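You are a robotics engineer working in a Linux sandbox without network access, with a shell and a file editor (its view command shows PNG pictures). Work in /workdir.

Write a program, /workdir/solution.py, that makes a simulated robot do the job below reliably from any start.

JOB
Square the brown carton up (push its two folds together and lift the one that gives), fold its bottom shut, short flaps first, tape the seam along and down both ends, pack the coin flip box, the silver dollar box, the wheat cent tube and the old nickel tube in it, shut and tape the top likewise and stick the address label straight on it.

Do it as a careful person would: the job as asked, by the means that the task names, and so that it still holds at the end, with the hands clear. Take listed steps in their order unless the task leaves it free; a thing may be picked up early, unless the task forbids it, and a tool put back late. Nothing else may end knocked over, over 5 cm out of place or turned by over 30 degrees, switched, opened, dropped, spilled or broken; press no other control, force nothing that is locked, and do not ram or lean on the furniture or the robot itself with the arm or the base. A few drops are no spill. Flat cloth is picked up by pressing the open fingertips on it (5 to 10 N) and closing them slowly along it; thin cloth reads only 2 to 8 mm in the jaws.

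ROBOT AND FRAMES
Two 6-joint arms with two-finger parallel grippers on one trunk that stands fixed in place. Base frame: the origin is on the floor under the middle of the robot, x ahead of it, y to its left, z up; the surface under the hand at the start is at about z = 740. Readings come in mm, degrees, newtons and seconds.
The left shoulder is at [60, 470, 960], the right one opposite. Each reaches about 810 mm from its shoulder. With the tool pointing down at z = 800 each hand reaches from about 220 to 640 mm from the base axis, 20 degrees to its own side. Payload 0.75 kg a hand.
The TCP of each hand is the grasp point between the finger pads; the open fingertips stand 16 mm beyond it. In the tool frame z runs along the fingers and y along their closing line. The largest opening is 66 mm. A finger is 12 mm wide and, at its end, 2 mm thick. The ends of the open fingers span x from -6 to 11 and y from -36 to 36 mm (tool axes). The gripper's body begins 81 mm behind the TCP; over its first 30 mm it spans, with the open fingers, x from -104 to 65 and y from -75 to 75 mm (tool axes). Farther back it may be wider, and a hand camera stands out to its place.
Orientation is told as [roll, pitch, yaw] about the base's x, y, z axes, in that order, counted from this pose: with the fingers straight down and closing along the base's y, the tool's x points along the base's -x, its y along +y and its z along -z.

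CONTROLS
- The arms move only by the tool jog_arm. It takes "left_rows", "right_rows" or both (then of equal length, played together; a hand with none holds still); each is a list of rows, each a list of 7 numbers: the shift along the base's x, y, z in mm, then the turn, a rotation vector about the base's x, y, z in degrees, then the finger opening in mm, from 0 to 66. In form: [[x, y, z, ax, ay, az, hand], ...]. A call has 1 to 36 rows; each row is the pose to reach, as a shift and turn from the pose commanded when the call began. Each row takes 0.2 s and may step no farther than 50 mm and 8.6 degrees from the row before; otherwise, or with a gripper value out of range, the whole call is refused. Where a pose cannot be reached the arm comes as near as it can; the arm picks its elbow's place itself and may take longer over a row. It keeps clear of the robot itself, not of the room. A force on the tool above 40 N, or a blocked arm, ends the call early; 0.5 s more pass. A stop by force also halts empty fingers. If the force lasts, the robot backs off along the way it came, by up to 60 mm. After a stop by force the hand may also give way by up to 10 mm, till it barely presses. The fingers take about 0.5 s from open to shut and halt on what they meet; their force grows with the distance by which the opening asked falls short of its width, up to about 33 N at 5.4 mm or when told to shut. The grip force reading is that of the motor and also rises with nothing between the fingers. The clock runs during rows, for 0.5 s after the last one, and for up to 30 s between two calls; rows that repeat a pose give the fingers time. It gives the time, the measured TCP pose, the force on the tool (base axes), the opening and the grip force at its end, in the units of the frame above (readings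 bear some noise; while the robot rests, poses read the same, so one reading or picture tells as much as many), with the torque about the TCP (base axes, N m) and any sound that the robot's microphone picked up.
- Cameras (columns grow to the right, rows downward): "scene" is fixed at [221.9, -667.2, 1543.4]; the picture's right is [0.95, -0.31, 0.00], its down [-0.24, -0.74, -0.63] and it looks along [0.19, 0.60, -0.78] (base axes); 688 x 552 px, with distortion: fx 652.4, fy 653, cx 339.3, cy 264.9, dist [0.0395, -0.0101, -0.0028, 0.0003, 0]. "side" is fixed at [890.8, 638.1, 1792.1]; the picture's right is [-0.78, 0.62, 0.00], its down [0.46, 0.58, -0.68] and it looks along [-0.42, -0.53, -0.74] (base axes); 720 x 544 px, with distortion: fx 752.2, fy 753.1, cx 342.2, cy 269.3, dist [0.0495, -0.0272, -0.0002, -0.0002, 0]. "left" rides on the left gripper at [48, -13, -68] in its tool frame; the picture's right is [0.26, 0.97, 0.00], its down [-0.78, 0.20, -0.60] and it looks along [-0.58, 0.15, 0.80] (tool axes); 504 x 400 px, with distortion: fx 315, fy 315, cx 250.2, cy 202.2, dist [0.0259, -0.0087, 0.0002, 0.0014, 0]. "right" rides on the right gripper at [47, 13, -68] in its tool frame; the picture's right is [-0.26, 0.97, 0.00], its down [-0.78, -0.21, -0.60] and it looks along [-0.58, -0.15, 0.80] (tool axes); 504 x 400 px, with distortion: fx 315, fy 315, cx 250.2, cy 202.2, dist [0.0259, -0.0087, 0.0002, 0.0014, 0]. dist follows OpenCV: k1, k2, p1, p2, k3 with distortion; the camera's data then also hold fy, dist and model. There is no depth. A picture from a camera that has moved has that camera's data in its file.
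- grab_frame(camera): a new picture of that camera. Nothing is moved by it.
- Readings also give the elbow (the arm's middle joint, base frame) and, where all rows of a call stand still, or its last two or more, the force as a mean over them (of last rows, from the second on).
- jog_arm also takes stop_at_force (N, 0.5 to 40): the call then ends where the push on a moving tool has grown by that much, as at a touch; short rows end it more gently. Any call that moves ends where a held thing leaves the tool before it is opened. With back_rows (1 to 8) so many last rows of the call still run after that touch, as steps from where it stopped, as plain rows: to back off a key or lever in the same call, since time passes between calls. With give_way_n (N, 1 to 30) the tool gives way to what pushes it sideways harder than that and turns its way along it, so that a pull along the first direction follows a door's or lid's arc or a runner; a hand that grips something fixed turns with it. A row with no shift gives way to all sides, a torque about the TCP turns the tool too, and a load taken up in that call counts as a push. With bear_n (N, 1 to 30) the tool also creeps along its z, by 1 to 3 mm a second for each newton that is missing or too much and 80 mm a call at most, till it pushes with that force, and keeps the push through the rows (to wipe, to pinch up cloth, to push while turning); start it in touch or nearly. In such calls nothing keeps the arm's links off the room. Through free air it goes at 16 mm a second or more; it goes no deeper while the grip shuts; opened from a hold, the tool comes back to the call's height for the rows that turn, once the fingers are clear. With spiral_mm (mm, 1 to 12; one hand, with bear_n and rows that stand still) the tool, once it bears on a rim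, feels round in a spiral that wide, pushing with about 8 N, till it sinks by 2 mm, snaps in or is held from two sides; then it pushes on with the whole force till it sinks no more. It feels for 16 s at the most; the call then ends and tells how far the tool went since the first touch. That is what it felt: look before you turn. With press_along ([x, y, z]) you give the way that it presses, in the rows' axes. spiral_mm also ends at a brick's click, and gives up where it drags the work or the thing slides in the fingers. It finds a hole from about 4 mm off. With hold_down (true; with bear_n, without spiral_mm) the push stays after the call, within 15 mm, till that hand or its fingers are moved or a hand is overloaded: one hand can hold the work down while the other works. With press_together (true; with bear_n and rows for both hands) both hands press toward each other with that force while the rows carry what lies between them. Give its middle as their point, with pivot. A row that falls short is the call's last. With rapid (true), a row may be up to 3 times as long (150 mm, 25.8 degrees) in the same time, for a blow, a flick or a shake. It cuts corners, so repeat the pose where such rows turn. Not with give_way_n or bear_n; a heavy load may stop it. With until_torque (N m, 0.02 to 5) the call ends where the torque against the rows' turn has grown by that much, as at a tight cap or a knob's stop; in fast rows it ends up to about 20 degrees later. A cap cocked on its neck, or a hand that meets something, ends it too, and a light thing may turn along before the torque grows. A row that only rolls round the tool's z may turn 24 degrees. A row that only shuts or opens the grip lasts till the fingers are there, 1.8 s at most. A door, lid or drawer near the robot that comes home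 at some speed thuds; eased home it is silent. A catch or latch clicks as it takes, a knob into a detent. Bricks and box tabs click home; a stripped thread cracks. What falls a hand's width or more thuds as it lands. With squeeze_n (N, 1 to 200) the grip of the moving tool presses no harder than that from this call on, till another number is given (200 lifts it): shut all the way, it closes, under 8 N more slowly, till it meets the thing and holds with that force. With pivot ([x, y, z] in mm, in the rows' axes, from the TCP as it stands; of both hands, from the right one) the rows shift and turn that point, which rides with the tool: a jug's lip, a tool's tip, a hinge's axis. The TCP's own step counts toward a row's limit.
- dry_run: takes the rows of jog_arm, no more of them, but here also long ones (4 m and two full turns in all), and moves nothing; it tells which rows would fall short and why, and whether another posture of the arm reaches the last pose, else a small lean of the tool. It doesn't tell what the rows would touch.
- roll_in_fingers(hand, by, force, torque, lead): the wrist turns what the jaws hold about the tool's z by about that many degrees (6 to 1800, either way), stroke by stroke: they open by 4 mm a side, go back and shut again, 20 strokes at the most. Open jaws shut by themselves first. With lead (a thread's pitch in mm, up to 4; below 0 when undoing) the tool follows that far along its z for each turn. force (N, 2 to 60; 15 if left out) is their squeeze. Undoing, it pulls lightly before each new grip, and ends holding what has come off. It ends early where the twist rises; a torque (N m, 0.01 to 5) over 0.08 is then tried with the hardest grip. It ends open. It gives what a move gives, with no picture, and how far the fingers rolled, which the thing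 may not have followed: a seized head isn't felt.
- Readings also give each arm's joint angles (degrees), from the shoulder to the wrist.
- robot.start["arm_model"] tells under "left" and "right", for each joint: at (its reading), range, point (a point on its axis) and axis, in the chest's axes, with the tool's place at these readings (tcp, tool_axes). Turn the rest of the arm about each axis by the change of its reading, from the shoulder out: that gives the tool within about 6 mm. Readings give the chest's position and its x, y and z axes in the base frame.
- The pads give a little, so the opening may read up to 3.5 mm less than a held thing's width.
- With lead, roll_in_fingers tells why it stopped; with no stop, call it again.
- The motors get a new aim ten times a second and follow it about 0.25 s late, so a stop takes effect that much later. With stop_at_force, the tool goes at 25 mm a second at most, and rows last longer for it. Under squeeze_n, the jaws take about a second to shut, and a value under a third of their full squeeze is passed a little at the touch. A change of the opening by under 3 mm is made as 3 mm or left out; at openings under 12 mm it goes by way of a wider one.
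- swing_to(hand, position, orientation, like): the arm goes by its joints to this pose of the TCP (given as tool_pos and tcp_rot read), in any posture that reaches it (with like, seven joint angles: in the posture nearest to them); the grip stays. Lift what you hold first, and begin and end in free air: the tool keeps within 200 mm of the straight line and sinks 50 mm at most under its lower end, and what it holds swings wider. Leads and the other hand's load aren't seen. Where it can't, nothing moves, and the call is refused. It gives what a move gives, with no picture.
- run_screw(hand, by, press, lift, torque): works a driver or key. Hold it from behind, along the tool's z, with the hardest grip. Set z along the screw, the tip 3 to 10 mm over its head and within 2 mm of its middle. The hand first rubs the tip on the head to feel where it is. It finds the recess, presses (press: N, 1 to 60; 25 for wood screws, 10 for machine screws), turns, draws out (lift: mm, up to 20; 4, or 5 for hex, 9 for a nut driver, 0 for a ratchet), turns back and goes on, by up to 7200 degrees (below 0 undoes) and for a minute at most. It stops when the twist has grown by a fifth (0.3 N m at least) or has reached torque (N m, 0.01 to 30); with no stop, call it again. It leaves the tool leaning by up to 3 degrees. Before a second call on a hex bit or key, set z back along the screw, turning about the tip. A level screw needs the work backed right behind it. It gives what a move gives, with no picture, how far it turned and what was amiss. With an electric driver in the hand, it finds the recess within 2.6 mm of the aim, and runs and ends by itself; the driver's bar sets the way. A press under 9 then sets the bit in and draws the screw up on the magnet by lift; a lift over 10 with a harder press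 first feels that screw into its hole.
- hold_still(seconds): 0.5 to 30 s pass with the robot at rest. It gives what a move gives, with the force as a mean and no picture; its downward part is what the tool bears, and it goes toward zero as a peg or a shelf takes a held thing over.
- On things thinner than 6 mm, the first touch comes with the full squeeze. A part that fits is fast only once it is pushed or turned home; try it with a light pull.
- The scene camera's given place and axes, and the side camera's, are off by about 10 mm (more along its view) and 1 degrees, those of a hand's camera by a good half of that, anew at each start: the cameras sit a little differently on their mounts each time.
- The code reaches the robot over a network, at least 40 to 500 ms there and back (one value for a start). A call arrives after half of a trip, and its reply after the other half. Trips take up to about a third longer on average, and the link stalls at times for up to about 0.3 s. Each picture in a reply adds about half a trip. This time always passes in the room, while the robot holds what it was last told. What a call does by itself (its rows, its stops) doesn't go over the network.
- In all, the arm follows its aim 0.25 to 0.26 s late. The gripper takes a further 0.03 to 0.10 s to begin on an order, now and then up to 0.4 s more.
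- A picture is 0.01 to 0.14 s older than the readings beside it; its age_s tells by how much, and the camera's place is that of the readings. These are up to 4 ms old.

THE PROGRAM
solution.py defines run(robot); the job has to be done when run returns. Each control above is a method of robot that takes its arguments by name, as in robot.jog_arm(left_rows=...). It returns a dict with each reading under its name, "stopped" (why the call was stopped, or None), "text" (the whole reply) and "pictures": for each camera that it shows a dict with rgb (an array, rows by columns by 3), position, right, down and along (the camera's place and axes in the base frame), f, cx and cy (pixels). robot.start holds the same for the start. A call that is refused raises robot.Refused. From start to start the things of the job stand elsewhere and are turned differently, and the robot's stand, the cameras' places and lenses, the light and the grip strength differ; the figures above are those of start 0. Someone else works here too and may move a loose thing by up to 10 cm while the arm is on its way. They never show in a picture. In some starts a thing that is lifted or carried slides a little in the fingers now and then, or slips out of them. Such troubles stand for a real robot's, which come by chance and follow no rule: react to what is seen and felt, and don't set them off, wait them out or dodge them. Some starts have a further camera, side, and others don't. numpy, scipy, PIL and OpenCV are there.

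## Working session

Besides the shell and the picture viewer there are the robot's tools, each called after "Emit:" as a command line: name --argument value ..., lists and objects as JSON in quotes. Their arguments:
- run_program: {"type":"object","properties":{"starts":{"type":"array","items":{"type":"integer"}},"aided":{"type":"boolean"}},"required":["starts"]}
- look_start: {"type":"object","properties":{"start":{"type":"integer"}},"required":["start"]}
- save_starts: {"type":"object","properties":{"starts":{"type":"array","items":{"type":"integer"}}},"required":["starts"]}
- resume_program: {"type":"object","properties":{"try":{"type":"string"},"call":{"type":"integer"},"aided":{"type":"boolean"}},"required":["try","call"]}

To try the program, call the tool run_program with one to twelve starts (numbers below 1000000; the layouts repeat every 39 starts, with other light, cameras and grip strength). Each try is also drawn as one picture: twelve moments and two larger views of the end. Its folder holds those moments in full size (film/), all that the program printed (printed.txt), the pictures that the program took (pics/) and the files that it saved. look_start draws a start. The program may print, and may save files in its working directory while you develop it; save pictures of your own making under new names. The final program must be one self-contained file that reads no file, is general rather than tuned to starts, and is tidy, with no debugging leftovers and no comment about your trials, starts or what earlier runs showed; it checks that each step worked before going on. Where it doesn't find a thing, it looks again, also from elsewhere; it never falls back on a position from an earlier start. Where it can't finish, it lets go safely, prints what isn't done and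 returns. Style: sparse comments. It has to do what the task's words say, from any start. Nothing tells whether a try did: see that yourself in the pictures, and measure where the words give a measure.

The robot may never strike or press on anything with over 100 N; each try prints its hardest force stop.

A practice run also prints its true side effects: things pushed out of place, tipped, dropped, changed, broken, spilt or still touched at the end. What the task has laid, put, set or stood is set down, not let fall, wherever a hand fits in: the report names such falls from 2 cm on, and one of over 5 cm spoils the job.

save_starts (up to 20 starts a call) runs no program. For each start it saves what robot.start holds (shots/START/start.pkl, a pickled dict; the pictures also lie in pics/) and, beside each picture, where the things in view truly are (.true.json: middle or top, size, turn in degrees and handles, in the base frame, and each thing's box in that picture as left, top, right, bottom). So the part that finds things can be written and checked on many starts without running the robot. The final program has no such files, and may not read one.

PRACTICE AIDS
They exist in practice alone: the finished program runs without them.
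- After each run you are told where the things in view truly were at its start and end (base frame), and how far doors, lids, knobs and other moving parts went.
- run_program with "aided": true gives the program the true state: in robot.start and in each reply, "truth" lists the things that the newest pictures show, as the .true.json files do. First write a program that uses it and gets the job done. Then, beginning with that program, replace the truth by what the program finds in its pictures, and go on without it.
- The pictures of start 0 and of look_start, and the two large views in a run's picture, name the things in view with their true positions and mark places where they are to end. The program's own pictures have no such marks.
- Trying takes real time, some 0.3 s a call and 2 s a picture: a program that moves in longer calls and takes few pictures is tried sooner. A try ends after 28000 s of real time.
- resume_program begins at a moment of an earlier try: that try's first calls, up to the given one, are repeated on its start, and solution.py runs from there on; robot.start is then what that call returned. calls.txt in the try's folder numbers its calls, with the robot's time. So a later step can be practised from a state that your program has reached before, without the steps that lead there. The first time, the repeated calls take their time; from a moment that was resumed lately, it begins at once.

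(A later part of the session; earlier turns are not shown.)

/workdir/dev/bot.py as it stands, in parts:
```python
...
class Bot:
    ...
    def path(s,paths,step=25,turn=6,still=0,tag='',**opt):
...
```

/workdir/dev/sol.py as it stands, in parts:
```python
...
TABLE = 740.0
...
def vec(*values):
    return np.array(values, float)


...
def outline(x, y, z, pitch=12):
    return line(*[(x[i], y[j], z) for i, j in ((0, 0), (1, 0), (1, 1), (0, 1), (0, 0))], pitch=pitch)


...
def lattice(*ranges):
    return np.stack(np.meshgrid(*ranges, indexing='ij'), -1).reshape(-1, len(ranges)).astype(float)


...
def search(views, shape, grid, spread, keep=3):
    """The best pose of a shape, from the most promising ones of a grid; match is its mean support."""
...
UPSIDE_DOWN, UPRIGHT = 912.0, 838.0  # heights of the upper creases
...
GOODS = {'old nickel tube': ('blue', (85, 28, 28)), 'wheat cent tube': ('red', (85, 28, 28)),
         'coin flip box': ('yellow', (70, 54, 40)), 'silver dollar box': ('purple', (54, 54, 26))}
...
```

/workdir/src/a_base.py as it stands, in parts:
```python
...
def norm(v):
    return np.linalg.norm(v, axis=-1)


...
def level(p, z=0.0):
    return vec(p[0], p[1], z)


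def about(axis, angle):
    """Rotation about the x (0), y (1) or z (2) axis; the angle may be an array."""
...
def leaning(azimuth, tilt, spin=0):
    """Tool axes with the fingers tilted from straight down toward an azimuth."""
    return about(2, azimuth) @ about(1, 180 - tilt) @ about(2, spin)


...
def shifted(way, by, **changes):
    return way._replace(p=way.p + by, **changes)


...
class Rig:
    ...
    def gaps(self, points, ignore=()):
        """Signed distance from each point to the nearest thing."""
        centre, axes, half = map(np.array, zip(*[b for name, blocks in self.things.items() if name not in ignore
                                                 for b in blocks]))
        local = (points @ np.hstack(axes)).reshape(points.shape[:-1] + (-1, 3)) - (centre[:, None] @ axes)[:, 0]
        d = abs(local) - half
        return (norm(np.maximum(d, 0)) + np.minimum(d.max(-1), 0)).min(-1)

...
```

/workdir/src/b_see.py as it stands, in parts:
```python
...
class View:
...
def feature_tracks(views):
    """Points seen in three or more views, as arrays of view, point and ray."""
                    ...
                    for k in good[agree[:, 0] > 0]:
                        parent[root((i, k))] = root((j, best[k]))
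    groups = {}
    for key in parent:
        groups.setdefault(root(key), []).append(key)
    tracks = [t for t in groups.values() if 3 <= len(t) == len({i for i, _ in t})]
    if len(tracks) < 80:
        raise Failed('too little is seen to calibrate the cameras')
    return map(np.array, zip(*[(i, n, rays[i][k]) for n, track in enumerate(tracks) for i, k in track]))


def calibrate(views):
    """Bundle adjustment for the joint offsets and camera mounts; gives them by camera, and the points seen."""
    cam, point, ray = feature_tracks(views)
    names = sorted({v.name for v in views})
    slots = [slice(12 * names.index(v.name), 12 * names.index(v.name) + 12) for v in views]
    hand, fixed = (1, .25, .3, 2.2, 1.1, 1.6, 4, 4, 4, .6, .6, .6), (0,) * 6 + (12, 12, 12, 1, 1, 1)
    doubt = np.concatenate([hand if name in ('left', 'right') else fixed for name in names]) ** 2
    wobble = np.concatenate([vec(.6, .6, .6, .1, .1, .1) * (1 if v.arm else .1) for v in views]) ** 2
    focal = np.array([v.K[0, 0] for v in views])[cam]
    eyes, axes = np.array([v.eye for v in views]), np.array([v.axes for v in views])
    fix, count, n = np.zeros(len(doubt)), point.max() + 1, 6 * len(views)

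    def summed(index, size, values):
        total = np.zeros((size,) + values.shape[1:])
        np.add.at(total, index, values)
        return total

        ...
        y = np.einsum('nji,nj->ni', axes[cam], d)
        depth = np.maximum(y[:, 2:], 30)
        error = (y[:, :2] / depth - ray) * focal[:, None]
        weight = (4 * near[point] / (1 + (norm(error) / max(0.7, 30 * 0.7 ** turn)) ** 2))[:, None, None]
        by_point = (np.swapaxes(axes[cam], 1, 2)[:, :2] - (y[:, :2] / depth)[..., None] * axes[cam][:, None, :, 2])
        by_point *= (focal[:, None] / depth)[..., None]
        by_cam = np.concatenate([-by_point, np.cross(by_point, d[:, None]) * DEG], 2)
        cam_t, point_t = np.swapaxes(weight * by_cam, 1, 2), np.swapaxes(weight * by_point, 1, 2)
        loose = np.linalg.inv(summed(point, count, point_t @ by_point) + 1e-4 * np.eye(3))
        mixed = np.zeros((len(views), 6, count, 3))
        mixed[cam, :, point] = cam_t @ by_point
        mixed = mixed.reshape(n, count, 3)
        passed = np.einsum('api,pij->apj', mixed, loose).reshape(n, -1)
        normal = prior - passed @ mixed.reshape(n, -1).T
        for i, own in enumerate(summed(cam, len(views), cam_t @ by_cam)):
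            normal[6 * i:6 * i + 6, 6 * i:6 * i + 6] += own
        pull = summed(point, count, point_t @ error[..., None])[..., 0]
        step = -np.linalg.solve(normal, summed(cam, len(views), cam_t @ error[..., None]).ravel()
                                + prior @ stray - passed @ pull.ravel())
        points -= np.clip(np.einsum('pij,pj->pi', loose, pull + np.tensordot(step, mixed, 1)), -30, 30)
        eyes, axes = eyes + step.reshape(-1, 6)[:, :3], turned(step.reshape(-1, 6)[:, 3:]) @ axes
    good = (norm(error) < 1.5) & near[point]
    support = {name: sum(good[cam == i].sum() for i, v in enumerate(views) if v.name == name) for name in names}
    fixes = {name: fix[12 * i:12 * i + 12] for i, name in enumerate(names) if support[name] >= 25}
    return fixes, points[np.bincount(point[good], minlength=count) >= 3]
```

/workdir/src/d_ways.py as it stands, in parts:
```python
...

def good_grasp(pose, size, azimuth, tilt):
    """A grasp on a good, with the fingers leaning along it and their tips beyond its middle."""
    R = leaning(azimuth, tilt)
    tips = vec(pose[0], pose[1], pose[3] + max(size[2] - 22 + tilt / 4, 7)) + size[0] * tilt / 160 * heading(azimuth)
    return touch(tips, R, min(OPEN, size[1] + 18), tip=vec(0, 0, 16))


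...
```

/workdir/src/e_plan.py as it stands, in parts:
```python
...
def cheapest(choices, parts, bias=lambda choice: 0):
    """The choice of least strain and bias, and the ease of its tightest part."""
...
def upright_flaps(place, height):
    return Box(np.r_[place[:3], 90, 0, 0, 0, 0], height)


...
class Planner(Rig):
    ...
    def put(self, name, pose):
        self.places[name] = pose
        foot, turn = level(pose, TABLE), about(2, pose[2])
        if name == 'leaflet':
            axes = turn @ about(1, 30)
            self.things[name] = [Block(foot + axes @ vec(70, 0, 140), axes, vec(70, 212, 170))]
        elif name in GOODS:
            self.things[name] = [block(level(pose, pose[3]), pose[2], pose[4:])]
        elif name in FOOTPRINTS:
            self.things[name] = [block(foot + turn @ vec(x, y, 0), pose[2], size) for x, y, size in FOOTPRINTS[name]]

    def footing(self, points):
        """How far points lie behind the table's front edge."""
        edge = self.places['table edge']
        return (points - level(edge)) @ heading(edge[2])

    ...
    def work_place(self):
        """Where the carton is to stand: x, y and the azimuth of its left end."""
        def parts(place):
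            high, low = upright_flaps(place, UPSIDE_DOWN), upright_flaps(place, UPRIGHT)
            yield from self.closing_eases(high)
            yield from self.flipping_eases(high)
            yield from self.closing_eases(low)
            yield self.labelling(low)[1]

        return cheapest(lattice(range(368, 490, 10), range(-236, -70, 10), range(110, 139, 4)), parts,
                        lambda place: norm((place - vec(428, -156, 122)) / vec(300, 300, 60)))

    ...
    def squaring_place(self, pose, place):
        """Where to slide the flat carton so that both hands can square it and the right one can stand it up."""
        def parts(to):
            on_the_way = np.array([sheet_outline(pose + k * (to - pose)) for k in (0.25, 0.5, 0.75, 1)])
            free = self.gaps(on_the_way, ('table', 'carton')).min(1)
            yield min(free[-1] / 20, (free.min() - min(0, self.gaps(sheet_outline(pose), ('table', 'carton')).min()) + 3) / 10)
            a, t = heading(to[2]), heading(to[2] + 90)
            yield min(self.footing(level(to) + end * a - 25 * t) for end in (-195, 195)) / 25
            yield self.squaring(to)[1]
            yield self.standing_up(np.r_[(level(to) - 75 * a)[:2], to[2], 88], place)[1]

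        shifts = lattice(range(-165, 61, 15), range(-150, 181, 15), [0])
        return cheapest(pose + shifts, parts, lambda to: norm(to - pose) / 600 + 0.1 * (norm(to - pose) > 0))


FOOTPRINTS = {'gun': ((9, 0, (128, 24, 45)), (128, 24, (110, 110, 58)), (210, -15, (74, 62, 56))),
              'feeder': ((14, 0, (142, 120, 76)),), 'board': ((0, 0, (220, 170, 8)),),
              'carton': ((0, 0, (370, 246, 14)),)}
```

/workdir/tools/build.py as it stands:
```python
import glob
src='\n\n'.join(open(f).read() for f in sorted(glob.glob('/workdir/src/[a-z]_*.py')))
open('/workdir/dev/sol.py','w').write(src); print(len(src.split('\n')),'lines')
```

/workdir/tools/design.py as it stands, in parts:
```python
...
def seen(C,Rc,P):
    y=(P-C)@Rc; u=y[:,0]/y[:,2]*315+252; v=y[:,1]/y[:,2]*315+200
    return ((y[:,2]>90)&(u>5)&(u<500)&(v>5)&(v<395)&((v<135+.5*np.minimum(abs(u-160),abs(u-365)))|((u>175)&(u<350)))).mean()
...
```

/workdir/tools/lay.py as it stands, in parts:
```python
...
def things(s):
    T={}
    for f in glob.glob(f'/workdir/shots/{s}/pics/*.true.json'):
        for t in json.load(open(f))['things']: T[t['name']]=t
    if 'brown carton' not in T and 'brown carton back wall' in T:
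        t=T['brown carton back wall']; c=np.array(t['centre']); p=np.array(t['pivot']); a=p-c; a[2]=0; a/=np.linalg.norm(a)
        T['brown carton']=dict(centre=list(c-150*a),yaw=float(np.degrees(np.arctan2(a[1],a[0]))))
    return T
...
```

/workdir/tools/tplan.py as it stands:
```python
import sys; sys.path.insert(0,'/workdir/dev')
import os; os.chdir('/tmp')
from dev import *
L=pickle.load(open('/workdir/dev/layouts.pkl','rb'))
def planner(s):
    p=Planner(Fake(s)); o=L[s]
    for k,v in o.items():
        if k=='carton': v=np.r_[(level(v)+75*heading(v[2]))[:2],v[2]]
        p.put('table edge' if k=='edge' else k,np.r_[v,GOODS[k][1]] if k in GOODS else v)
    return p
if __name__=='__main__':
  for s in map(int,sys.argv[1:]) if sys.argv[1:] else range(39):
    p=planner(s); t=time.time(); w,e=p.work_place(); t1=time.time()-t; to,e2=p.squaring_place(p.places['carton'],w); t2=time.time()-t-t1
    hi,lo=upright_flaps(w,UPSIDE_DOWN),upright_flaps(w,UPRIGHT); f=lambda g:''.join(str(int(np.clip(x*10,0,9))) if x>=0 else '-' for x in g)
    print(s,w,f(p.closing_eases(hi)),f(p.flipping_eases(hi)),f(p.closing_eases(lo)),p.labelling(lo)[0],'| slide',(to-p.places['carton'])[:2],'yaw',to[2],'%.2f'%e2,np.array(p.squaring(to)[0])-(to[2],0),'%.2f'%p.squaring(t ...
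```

```bash
cd /workdir; sed -i 's/lattice(range(368, 490, 10), range(-236, -70, 10), range(110, 139, 4))/lattice(range(368, 490, 15), range(-231, -70, 15), range(112, 139, 5))/' src/e_plan.py; python3 tools/build.py; export OMP_NUM_THREADS=1 OPENBLAS_NUM_THREADS=1; (python3 tools/tplan.py $(seq 0 19) > /tmp/p1 &  python3 tools/tplan.py $(seq 20 38) > /tmp/p2; wait); cat /tmp/p1 /tmp/p2 | tr -s ' '
```

```text
1284 lines
0 [ 428. -156. 127.] 99999999 7979 99999998 40 | slide [15. 0.] yaw -94.0 0.75 [45. 26.] 0.75 0 0.93 t 6 2
1 [ 443. -171. 132.] 77999999 9959 77999998 30 | slide [-45. 60.] yaw -101.0 0.50 [45. 34.] 0.50 0 0.95 t 2 3
2 [ 428. -186. 127.] 99999999 7999 99979998 35 | slide [15. 30.] yaw -92.0 0.37 [45. 18.] 0.37 30 0.95 t 5 3
3 [ 428. -186. 127.] 99999999 7999 99979998 35 | slide [-30. 30.] yaw -110.0 -0.01 [45. 26.] -0.01 0 0.87 t 4 2
4 [ 443. -156. 127.] 99999799 9959 99999999 40 | slide [-30. -60.] yaw -85.0 0.84 [45. 18.] 0.84 30 0.95 t 10 2
5 [ 443. -156. 127.] 99999799 9999 99999999 40 | slide [-15. 15.] yaw -94.0 0.50 [30. 18.] 0.50 0 0.93 t 2 2
6 [ 428. -141. 127.] 99999699 7999 99999998 45 | slide [0. 0.] yaw -72.0 0.67 [ 0. 18.] 0.67 0 0.95 t 8 0
7 [ 443. -156. 127.] 99999799 9999 99999999 40 | slide [15. 15.] yaw -103.0 0.74 [45. 34.] 0.75 0 0.74 t 3 2
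8 [ 428. -141. 127.] 99999699 7999 99999998 45 | slide [0. 0.] yaw -85.0 0.57 [ 0. 18.] 0.57 0 0.95 t 10 1
9 [ 428. -171. 127.] 99999999 7997 99999998 40 | slide [30. 15.] yaw -93.0 0.10 [45. 18.] 0.43 -15 0.79 t 5 2
10 [ 443. -156. 127.] 99999799 9999 99999999 40 | slide [ 0. -15.] yaw -88.0 0.60 [ 0. 18.] 0.60 0 0.95 t 4 3
11 [ 428. -126. 132.] 99999569 9975 99999998 40 | slide [0. 0.] yaw -106.0 0.63 [15. 18.] 0.99 -15 0.83 t 11 0
12 [ 443. -156. 127.] 95999799 9999 95999999 40 | slide [-75. -30.] yaw -98.0 0.91 [45. 34.] 0.91 0 0.95 t 3 2
13 [ 428. -141. 132.] 99999989 9979 99999998 40 | slide [ 15. -45.] yaw -108.0 0.22 [30. 34.] 0.22 -15 0.95 t 6 3
14 [ 443. -156. 127.] 99999799 9999 99999999 40 | slide [ 30. -60.] yaw -97.0 0.45 [15. 18.] 0.45 -15 0.89 t 3 4
15 [ 428. -141. 132.] 99999989 9978 99999998 40 | slide [45. 15.] yaw -81.0 0.84 [15. 18.] 0.84 30 0.95 t 10 2
16 [ 428. -171. 127.] 99999999 7989 99999998 40 | slide [-30. 30.] yaw -90.0 0.94 [45. 34.] 0.94 0 0.95 t 4 1
17 [ 368. -171. 117.] 99999999 -999 99999998 45 | slide [45. 0.] yaw -102.0 0.39 [45. 26.] 0.64 -30 0.39 t 12 4
18 [ 443. -156. 127.] 99999799 9990 99999999 40 | slide [-15. 15.] yaw -82.0 0.57 [ 0. 18.] 0.57 0 0.95 t 9 3
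19 [ 443. -156. 127.] 99999799 9999 99999999 40 | slide [0. 0.] yaw -114.0 0.83 [30. 26.] 0.83 -15 0.91 t 3 0
20 [ 428. -141. 132.] 99999989 9975 99999998 40 | slide [ 0. -30.] yaw -120.0 0.40 [45. 18.] 0.40 15 0.95 t 11 3
21 [ 443. -156. 127.] 99999799 9999 99999999 40 | slide [-30. 15.] yaw -108.0 0.95 [45. 34.] 1.00 0 0.95 t 3 0
22 [ 443. -156. 127.] 99999799 9998 99999999 40 | slide [15. 15.] yaw -91.0 0.61 [30. 18.] 0.61 30 0.95 t 4 3
23 [ 443. -156. 127.] 99999799 9999 99999999 40 | slide [-60. 30.] yaw -107.0 0.93 [45. 34.] 0.93 -15 0.95 t 3 1
24 [ 428. -156. 122.] 99999799 6999 99999998 45 | slide [-15. -15.] yaw -85.0 0.49 [45. 18.] 0.84 30 0.49 t 4 3
25 [ 383. -156. 122.] 99999999 -999 99999998 45 | slide [ 15. -30.] yaw -105.0 0.28 [ 0. 26.] 0.68 -30 0.37 t 11 2
26 [ 443. -156. 127.] 99999799 9999 99999999 40 | slide [-30. 60.] yaw -102.02227668618352 0.95 [45. 34.] 0.95 0 0.95 t 3 1
27 [ 443. -156. 127.] 99999799 9990 99999999 40 | slide [-30. 15.] yaw -99.0 0.55 [30. 18.] 0.55 0 0.95 t 12 2
28 [ 443. -156. 127.] 99999799 9999 99999999 40 | slide [30. 0.] yaw -71.0 0.06 [ 0. 18.] 0.79 15 0.69 t 3 5
29 [ 443. -156. 127.] 99999799 9999 99999999 40 | slide [ 45. -30.] yaw -92.0 0.78 [45. 34.] 0.94 0 0.78 t 3 3
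30 [ 443. -156. 127.] 99999799 9999 99999999 40 | slide [0. 0.] yaw -122.0 0.65 [45. 34.] 0.65 0 0.95 t 3 0
31 [ 428. -156. 127.] 99999999 7999 99999998 40 | slide [ 15. -60.] yaw -93.0 0.78 [ 0. 26.] 0.78 30 0.84 t 3 4
32 [ 443. -156. 127.] 99999799 9999 99999999 40 | slide [-15. 0.] yaw -110.0 0.06 [45. 18.] 0.15 -15 0.06 t 2 5
33 [ 443. -156. 127.] 99999799 9999 99999999 40 | slide [-30. -15.] yaw -77.0 0.81 [45. 18.] 0.84 0 0.81 t 3 1
34 [ 428. -126. 132.] 99999569 9988 99999998 40 | slide [ 0. 15.] yaw -89.0 0.54 [15. 18.] 0.54 30 0.86 t 13 2
35 [ 443. -141. 132.] 99999659 9976 99999998 40 | slide [-15. 60.] yaw -84.0 0.84 [15. 18.] 0.84 30 0.95 t 13 1
36 [ 443. -156. 127.] 99999799 9999 99999999 40 | slide [-30. -30.] yaw -88.0 0.81 [15. 18.] 0.89 30 0.95 t 3 1
37 [ 443. -156. 127.] 99999799 9999 99999999 40 | slide [60. 30.] yaw -81.0 0.58 [ 0. 18.] 0.58 30 0.95 t 3 3
38 [ 428. -141. 127.] 99999699 7990 99999998 45 | slide [-15. 15.] yaw -68.0 0.38 [ 0. 18.] 0.57 15 0.79 t 10 4
```

```bash
cd /workdir; python3 - <<'E'
s=open('src/b_see.py').read()
s=s.replace('''def calibrate(views):
    """Bundle adjustment for the joint offsets and camera mounts; gives them by camera, and the points seen."""
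    cam, point, ray = feature_tracks(views)
''','''def calibrate(views, tracks, tops=()):
    """Bundle adjustment for each camera's joint offsets and mount; tops are points of known height."""
    cam, point, ray = tracks
''')
s=s.replace("return map(np.array, zip(*[(i, n, rays[i][k]) for n, track in enumerate(tracks) for i, k in track]))","return [np.array(a) for a in zip(*[(i, n, rays[i][k]) for n, track in enumerate(tracks) for i, k in track])]")
s=s.replace('''        loose = np.linalg.inv(summed(point, count, point_t @ by_point) + 1e-4 * np.eye(3))
''','''        own_point = summed(point, count, point_t @ by_point) + 1e-4 * np.eye(3)
        pull = summed(point, count, point_t @ error[..., None])[..., 0]
        for top in tops if turn > 16 else ():
            on = (norm((points - top)[:, :2]) < 30) & (abs(points[:, 2] - top[2]) < 8)
            own_point[on, 2, 2] += 0.5
            pull[on, 2] += 0.5 * (points[on, 2] - top[2])
        loose = np.linalg.inv(own_point)
''')
s=s.replace('''            normal[6 * i:6 * i + 6, 6 * i:6 * i + 6] += own
        pull = summed(point, count, point_t @ error[..., None])[..., 0]
''','''            normal[6 * i:6 * i + 6, 6 * i:6 * i + 6] += own
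''')
s=s.replace('''    fixes = {name: fix[12 * i:12 * i + 12] for i, name in enumerate(names) if support[name] >= 25}
    return fixes, points[np.bincount(point[good], minlength=count) >= 3]''','''    return {name: fix[12 * i:12 * i + 12] for i, name in enumerate(names) if support[name] >= 25}''')
open('src/b_see.py','w').write(s)
s=open('src/e_plan.py').read()
s=s.replace("0.1 * (norm(to - pose) > 0)","0.25 * (norm(to - pose) > 0)")
s=s.replace('''

FOOTPRINTS''','''
    def grasp(self, arm, pose):
        """The way to take a good where it lies, and the ease of that; the right hand leans as it must in the carton."""
        size, ignore = pose[4:], [name for name in GOODS if self.places.get(name) is pose] + ['table', 'board']

        def parts(choice):
            way = good_grasp(pose, *choice)
            yield self.ease(arm, [way, shifted(way, 100 * Z)], ignore=())
            fingers = way.p + lattice([-4, 6], vec(-1, 1) * (way.width / 2 + 3), [14, -10]) @ way.R.T
            yield self.gaps(fingers, ignore).min() / 6

        turns = range(0, 360, 90 if abs(size[0] - size[1]) < 3 else 180)
        return cheapest([(pose[2] + turn, tilt) for turn in turns for tilt in ((0, 12, 24) if arm is self.left else (25,))],
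                        parts, lambda choice: choice[1] / 150)

    def handover_place(self, name, size):
        """Where the left hand can set a good down for the right one."""
        board = self.places['board']

        def pose_at(spot):
            inside = (abs((level(spot) - level(board)) @ about(2, board[2]))[:2] < (110, 85)).all()
            return np.r_[spot, TABLE + 8 * inside, size]

        def parts(spot):
            pose = pose_at(spot)
            rim = level(pose, pose[3] + 5) + outline(size[0] * vec(-.5, .5), size[1] * vec(-.5, .5), 0, 20)[:, 0] @ about(2, pose[2]).T
            yield min(self.footing(rim).min() / 15, self.gaps(rim, ('table', 'board', name)).min() / 18)
            beyond = (abs((rim - level(board)) @ about(2, board[2]))[:, :2] - (110, 85)).max(1)
            yield 1 - beyond.max() / 10 if pose[3] > TABLE else beyond.min() / 12
            for arm in self.arms[::-1]:
                yield self.grasp(arm, pose)[1]

        kept = self.things.pop(name, [])
        spot, ease = cheapest(lattice(range(240, 520, 20), range(-80, 200, 20), range(20, 121, 20)), parts,
                              lambda spot: norm((spot - vec(320, 50, 66)) / vec(900, 900, 300)))
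        self.things[name] = kept
        return pose_at(spot), ease


FOOTPRINTS''')
open('src/e_plan.py','w').write(s)
s=open('src/d_ways.py').read()
s=s.replace('''def good_grasp(pose, size, azimuth, tilt):
    """A grasp on a good, with the fingers leaning along it and their tips beyond its middle."""
    R = leaning(azimuth, tilt)
''','''def good_grasp(pose, azimuth, tilt):
    """A grasp on a good (x, y, azimuth, height, size), the fingers leaning along it with their tips past its middle."""
    R, size = leaning(azimuth, tilt), pose[4:]
''')
open('src/d_ways.py','w').write(s)
E
python3 tools/build.py; cat > /tmp/c.py <<'E'
import sys; sys.path.insert(0,'/workdir/tools')
from tplan import *
import re
W={int(l.split()[0]):vec(*map(float,re.search(r'\[(.*?)\]',l).group(1).split())) for f in('/tmp/p1','/tmp/p2') for l in open(f)}
for s in map(int,sys.argv[1:]):
    p=planner(s); p.things['carton']=[upright_flaps(W[s],UPRIGHT).block]; o=[]; t=time.time()
    for n in GOODS:
        d=p.grasp(p.right,p.places[n])[1]
        if d>.4: o.append(f'direct {d:.1f}')
        else: (az,tl),e=p.grasp(p.left,p.places[n]); sp,e2=p.handover_place(n,p.places[n][4:]); o.append(f'L{tl} {e:.1f} {sp[:4].astype(int)} {e2:.1f}')
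        del p.things[n]
    print(s,' | '.join(o),'%.0fs'%(time.time()-t),flush=True)
E
export OMP_NUM_THREADS=1 OPENBLAS_NUM_THREADS=1; (timeout 500 python3 /tmp/c.py $(seq 0 19) > /tmp/q1 &  timeout 500 python3 /tmp/c.py $(seq 20 38) > /tmp/q2; wait); cat /tmp/q1 /tmp/q2 | tr -s ' '
```

```text
1325 lines
0 L0 1.0 [300 40 60 740] 1.0 | L0 1.0 [300 40 60 740] 1.0 | L0 1.0 [300 40 60 740] 1.0 | L0 1.0 [300 40 60 740] 1.0 0s
1 L0 0.7 [380 60 80 748] 0.6 | L0 -1.0 [380 60 80 748] 0.6 | L0 1.0 [400 80 80 748] 0.8 | L0 0.8 [400 80 80 748] 0.9 1s
2 direct 0.7 | L24 -0.1 [340 40 60 748] 1.0 | L0 1.0 [340 60 60 748] 1.0 | L0 1.0 [340 40 60 748] 1.0 0s
3 direct 0.7 | direct 1.0 | L0 1.0 [320 40 60 748] 1.0 | L0 1.0 [320 40 60 748] 1.0 0s
4 L0 1.0 [260 -20 40 740] 1.0 | L0 1.0 [260 -20 40 740] 1.0 | direct 0.9 | direct 1.0 0s
5 L0 1.0 [320 60 100 740] 0.6 | L0 1.0 [320 60 100 740] 0.6 | L0 0.9 [340 20 20 740] 0.6 | L0 1.0 [340 20 80 740] 1.0 2s
6 L0 1.0 [320 60 60 740] 1.0 | L0 1.0 [320 60 60 740] 1.0 | L0 1.0 [320 60 60 740] 0.9 | L0 1.0 [320 20 60 740] 1.0 0s
7 L0 1.0 [360 80 60 748] 1.0 | direct 0.9 | L0 1.0 [340 80 60 748] 1.0 | L24 1.0 [320 80 60 748] 1.0 0s
8 L0 1.0 [280 20 40 740] 0.8 | L0 1.0 [360 100 60 748] 1.0 | L0 1.0 [340 100 60 748] 1.0 | L0 1.0 [300 20 60 740] 1.0 0s
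9 direct 1.0 | direct 1.0 | L0 1.0 [320 40 60 748] 1.0 | L0 -0.3 [320 40 60 748] 1.0 0s
10 L0 1.0 [320 40 60 740] 1.0 | L0 1.0 [320 40 60 740] 1.0 | L0 1.0 [320 40 60 740] 1.0 | L0 1.0 [320 40 60 740] 1.0 0s
11 L0 1.0 [280 40 60 740] 0.7 | L0 1.0 [280 40 60 740] 0.7 | L0 1.0 [280 60 60 740] 1.0 | L0 1.0 [300 60 60 740] 0.9 1s
12 L0 1.0 [400 80 80 748] 0.7 | L0 0.2 [400 80 80 748] 0.8 | L0 1.0 [420 80 60 748] 0.5 | L0 1.0 [400 100 60 748] 0.7 1s
13 L0 1.0 [260 -40 80 740] 0.7 | L0 1.0 [260 -40 80 740] 0.7 | L24 0.7 [280 -20 80 740] 0.7 | direct 1.0 2s
14 L0 1.0 [320 40 60 740] 1.0 | L0 1.0 [320 40 60 740] 1.0 | L0 1.0 [320 40 60 740] 1.0 | L0 1.0 [320 40 60 740] 1.0 0s
15 L0 1.0 [300 60 60 740] 1.0 | L0 1.0 [300 60 60 740] 1.0 | L0 1.0 [300 60 60 740] 1.0 | L0 1.0 [300 60 60 740] 1.0 0s
16 L0 1.0 [400 80 60 748] 1.0 | L0 0.6 [380 60 80 748] 1.0 | L0 1.0 [360 100 60 748] 1.0 | L0 1.0 [360 100 60 748] 1.0 0s
17 L0 1.0 [240 0 40 740] 0.9 | L0 1.0 [240 0 40 740] 0.9 | L0 0.9 [400 80 80 748] 0.8 | direct 1.0 1s
18 L0 1.0 [320 40 60 740] 1.0 | L0 1.0 [320 40 60 740] 1.0 | L0 1.0 [340 60 60 740] 1.0 | L0 1.0 [320 60 60 740] 1.0 0s
19 L0 1.0 [260 -20 40 740] 1.0 | L0 1.0 [320 100 60 748] 1.0 | L0 1.0 [320 100 60 748] 1.0 | L0 1.0 [320 0 60 740] 1.0 0s
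20 L0 1.0 [300 60 60 740] 1.0 | L24 0.8 [300 60 60 740] 1.0 | L0 1.0 [300 60 60 740] 1.0 | L0 1.0 [300 60 60 740] 1.0 0s
21 L0 1.0 [320 40 60 740] 1.0 | L0 1.0 [320 40 60 740] 1.0 | L0 1.0 [320 40 60 740] 1.0 | L0 1.0 [320 40 60 740] 1.0 0s
22 L0 1.0 [320 40 60 740] 1.0 | L0 1.0 [320 40 60 740] 1.0 | L0 1.0 [320 40 60 740] 1.0 | L0 1.0 [320 40 60 740] 1.0 0s
23 L0 1.0 [300 40 60 740] 1.0 | L0 1.0 [300 40 60 740] 1.0 | L0 1.0 [300 40 60 740] 1.0 | L0 1.0 [320 40 60 740] 1.0 0s
24 direct 0.6 | L24 -0.3 [340 60 60 748] 1.0 | L0 1.0 [340 60 60 748] 1.0 | L0 1.0 [340 60 60 748] 1.0 0s
25 L0 1.0 [240 0 40 740] 0.8 | L0 1.0 [240 0 40 740] 0.8 | L0 1.0 [380 100 60 748] 0.8 | direct 1.0 2s
26 L0 1.0 [320 40 60 740] 1.0 | L0 1.0 [320 40 60 740] 1.0 | L0 1.0 [320 40 60 740] 1.0 | L0 1.0 [320 40 60 740] 1.0 0s
27 L0 1.0 [320 40 60 740] 1.0 | L0 1.0 [320 40 60 740] 1.0 | L0 1.0 [340 60 60 740] 1.0 | L0 1.0 [340 60 60 740] 1.0 0s
28 L0 1.0 [300 20 60 740] 1.0 | L0 1.0 [300 20 60 740] 1.0 | L0 1.0 [300 20 60 740] 1.0 | L0 1.0 [320 20 60 740] 1.0 0s
29 L0 1.0 [280 -40 80 740] 0.8 | direct 0.4 | L0 1.0 [340 100 60 748] 1.0 | L0 1.0 [320 80 60 748] 1.0 0s
30 L0 1.0 [300 20 60 740] 1.0 | L0 1.0 [300 20 60 740] 1.0 | L0 1.0 [300 20 60 740] 1.0 | direct 0.6 0s
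31 L0 1.0 [300 40 60 740] 1.0 | L0 1.0 [300 40 60 740] 1.0 | L0 1.0 [300 40 60 740] 1.0 | L0 1.0 [300 40 60 740] 1.0 0s
32 L0 1.0 [260 -20 40 740] 1.0 | L0 1.0 [340 80 60 748] 1.0 | L0 1.0 [320 80 60 748] 1.0 | L0 1.0 [340 60 60 748] 1.0 0s
33 L0 1.0 [360 100 60 748] 0.9 | L0 1.0 [320 100 60 748] 1.0 | L0 1.0 [320 100 60 748] 0.9 | L0 1.0 [320 0 60 740] 1.0 0s
34 L0 1.0 [360 100 40 748] 0.9 | L0 1.0 [320 100 60 748] 0.9 | L0 1.0 [320 100 60 748] 0.9 | L0 1.0 [320 100 60 748] 1.0 0s
35 L0 1.0 [320 60 60 740] 1.0 | L0 1.0 [320 60 60 740] 1.0 | L0 1.0 [320 60 60 740] 1.0 | L0 1.0 [320 60 60 740] 1.0 0s
36 L0 1.0 [320 40 80 740] 1.0 | L0 1.0 [320 40 80 740] 1.0 | L0 1.0 [340 20 20 740] 0.9 | L0 1.0 [340 20 60 740] 0.9 0s
37 L0 1.0 [320 40 60 740] 1.0 | L0 1.0 [320 40 60 740] 1.0 | L0 1.0 [320 40 60 740] 1.0 | L0 1.0 [320 40 60 740] 1.0 0s
38 L0 1.0 [320 60 60 740] 1.0 | L0 1.0 [320 60 60 740] 1.0 | L0 1.0 [320 60 60 740] 0.9 | L0 1.0 [300 60 60 740] 1.0 0s
```

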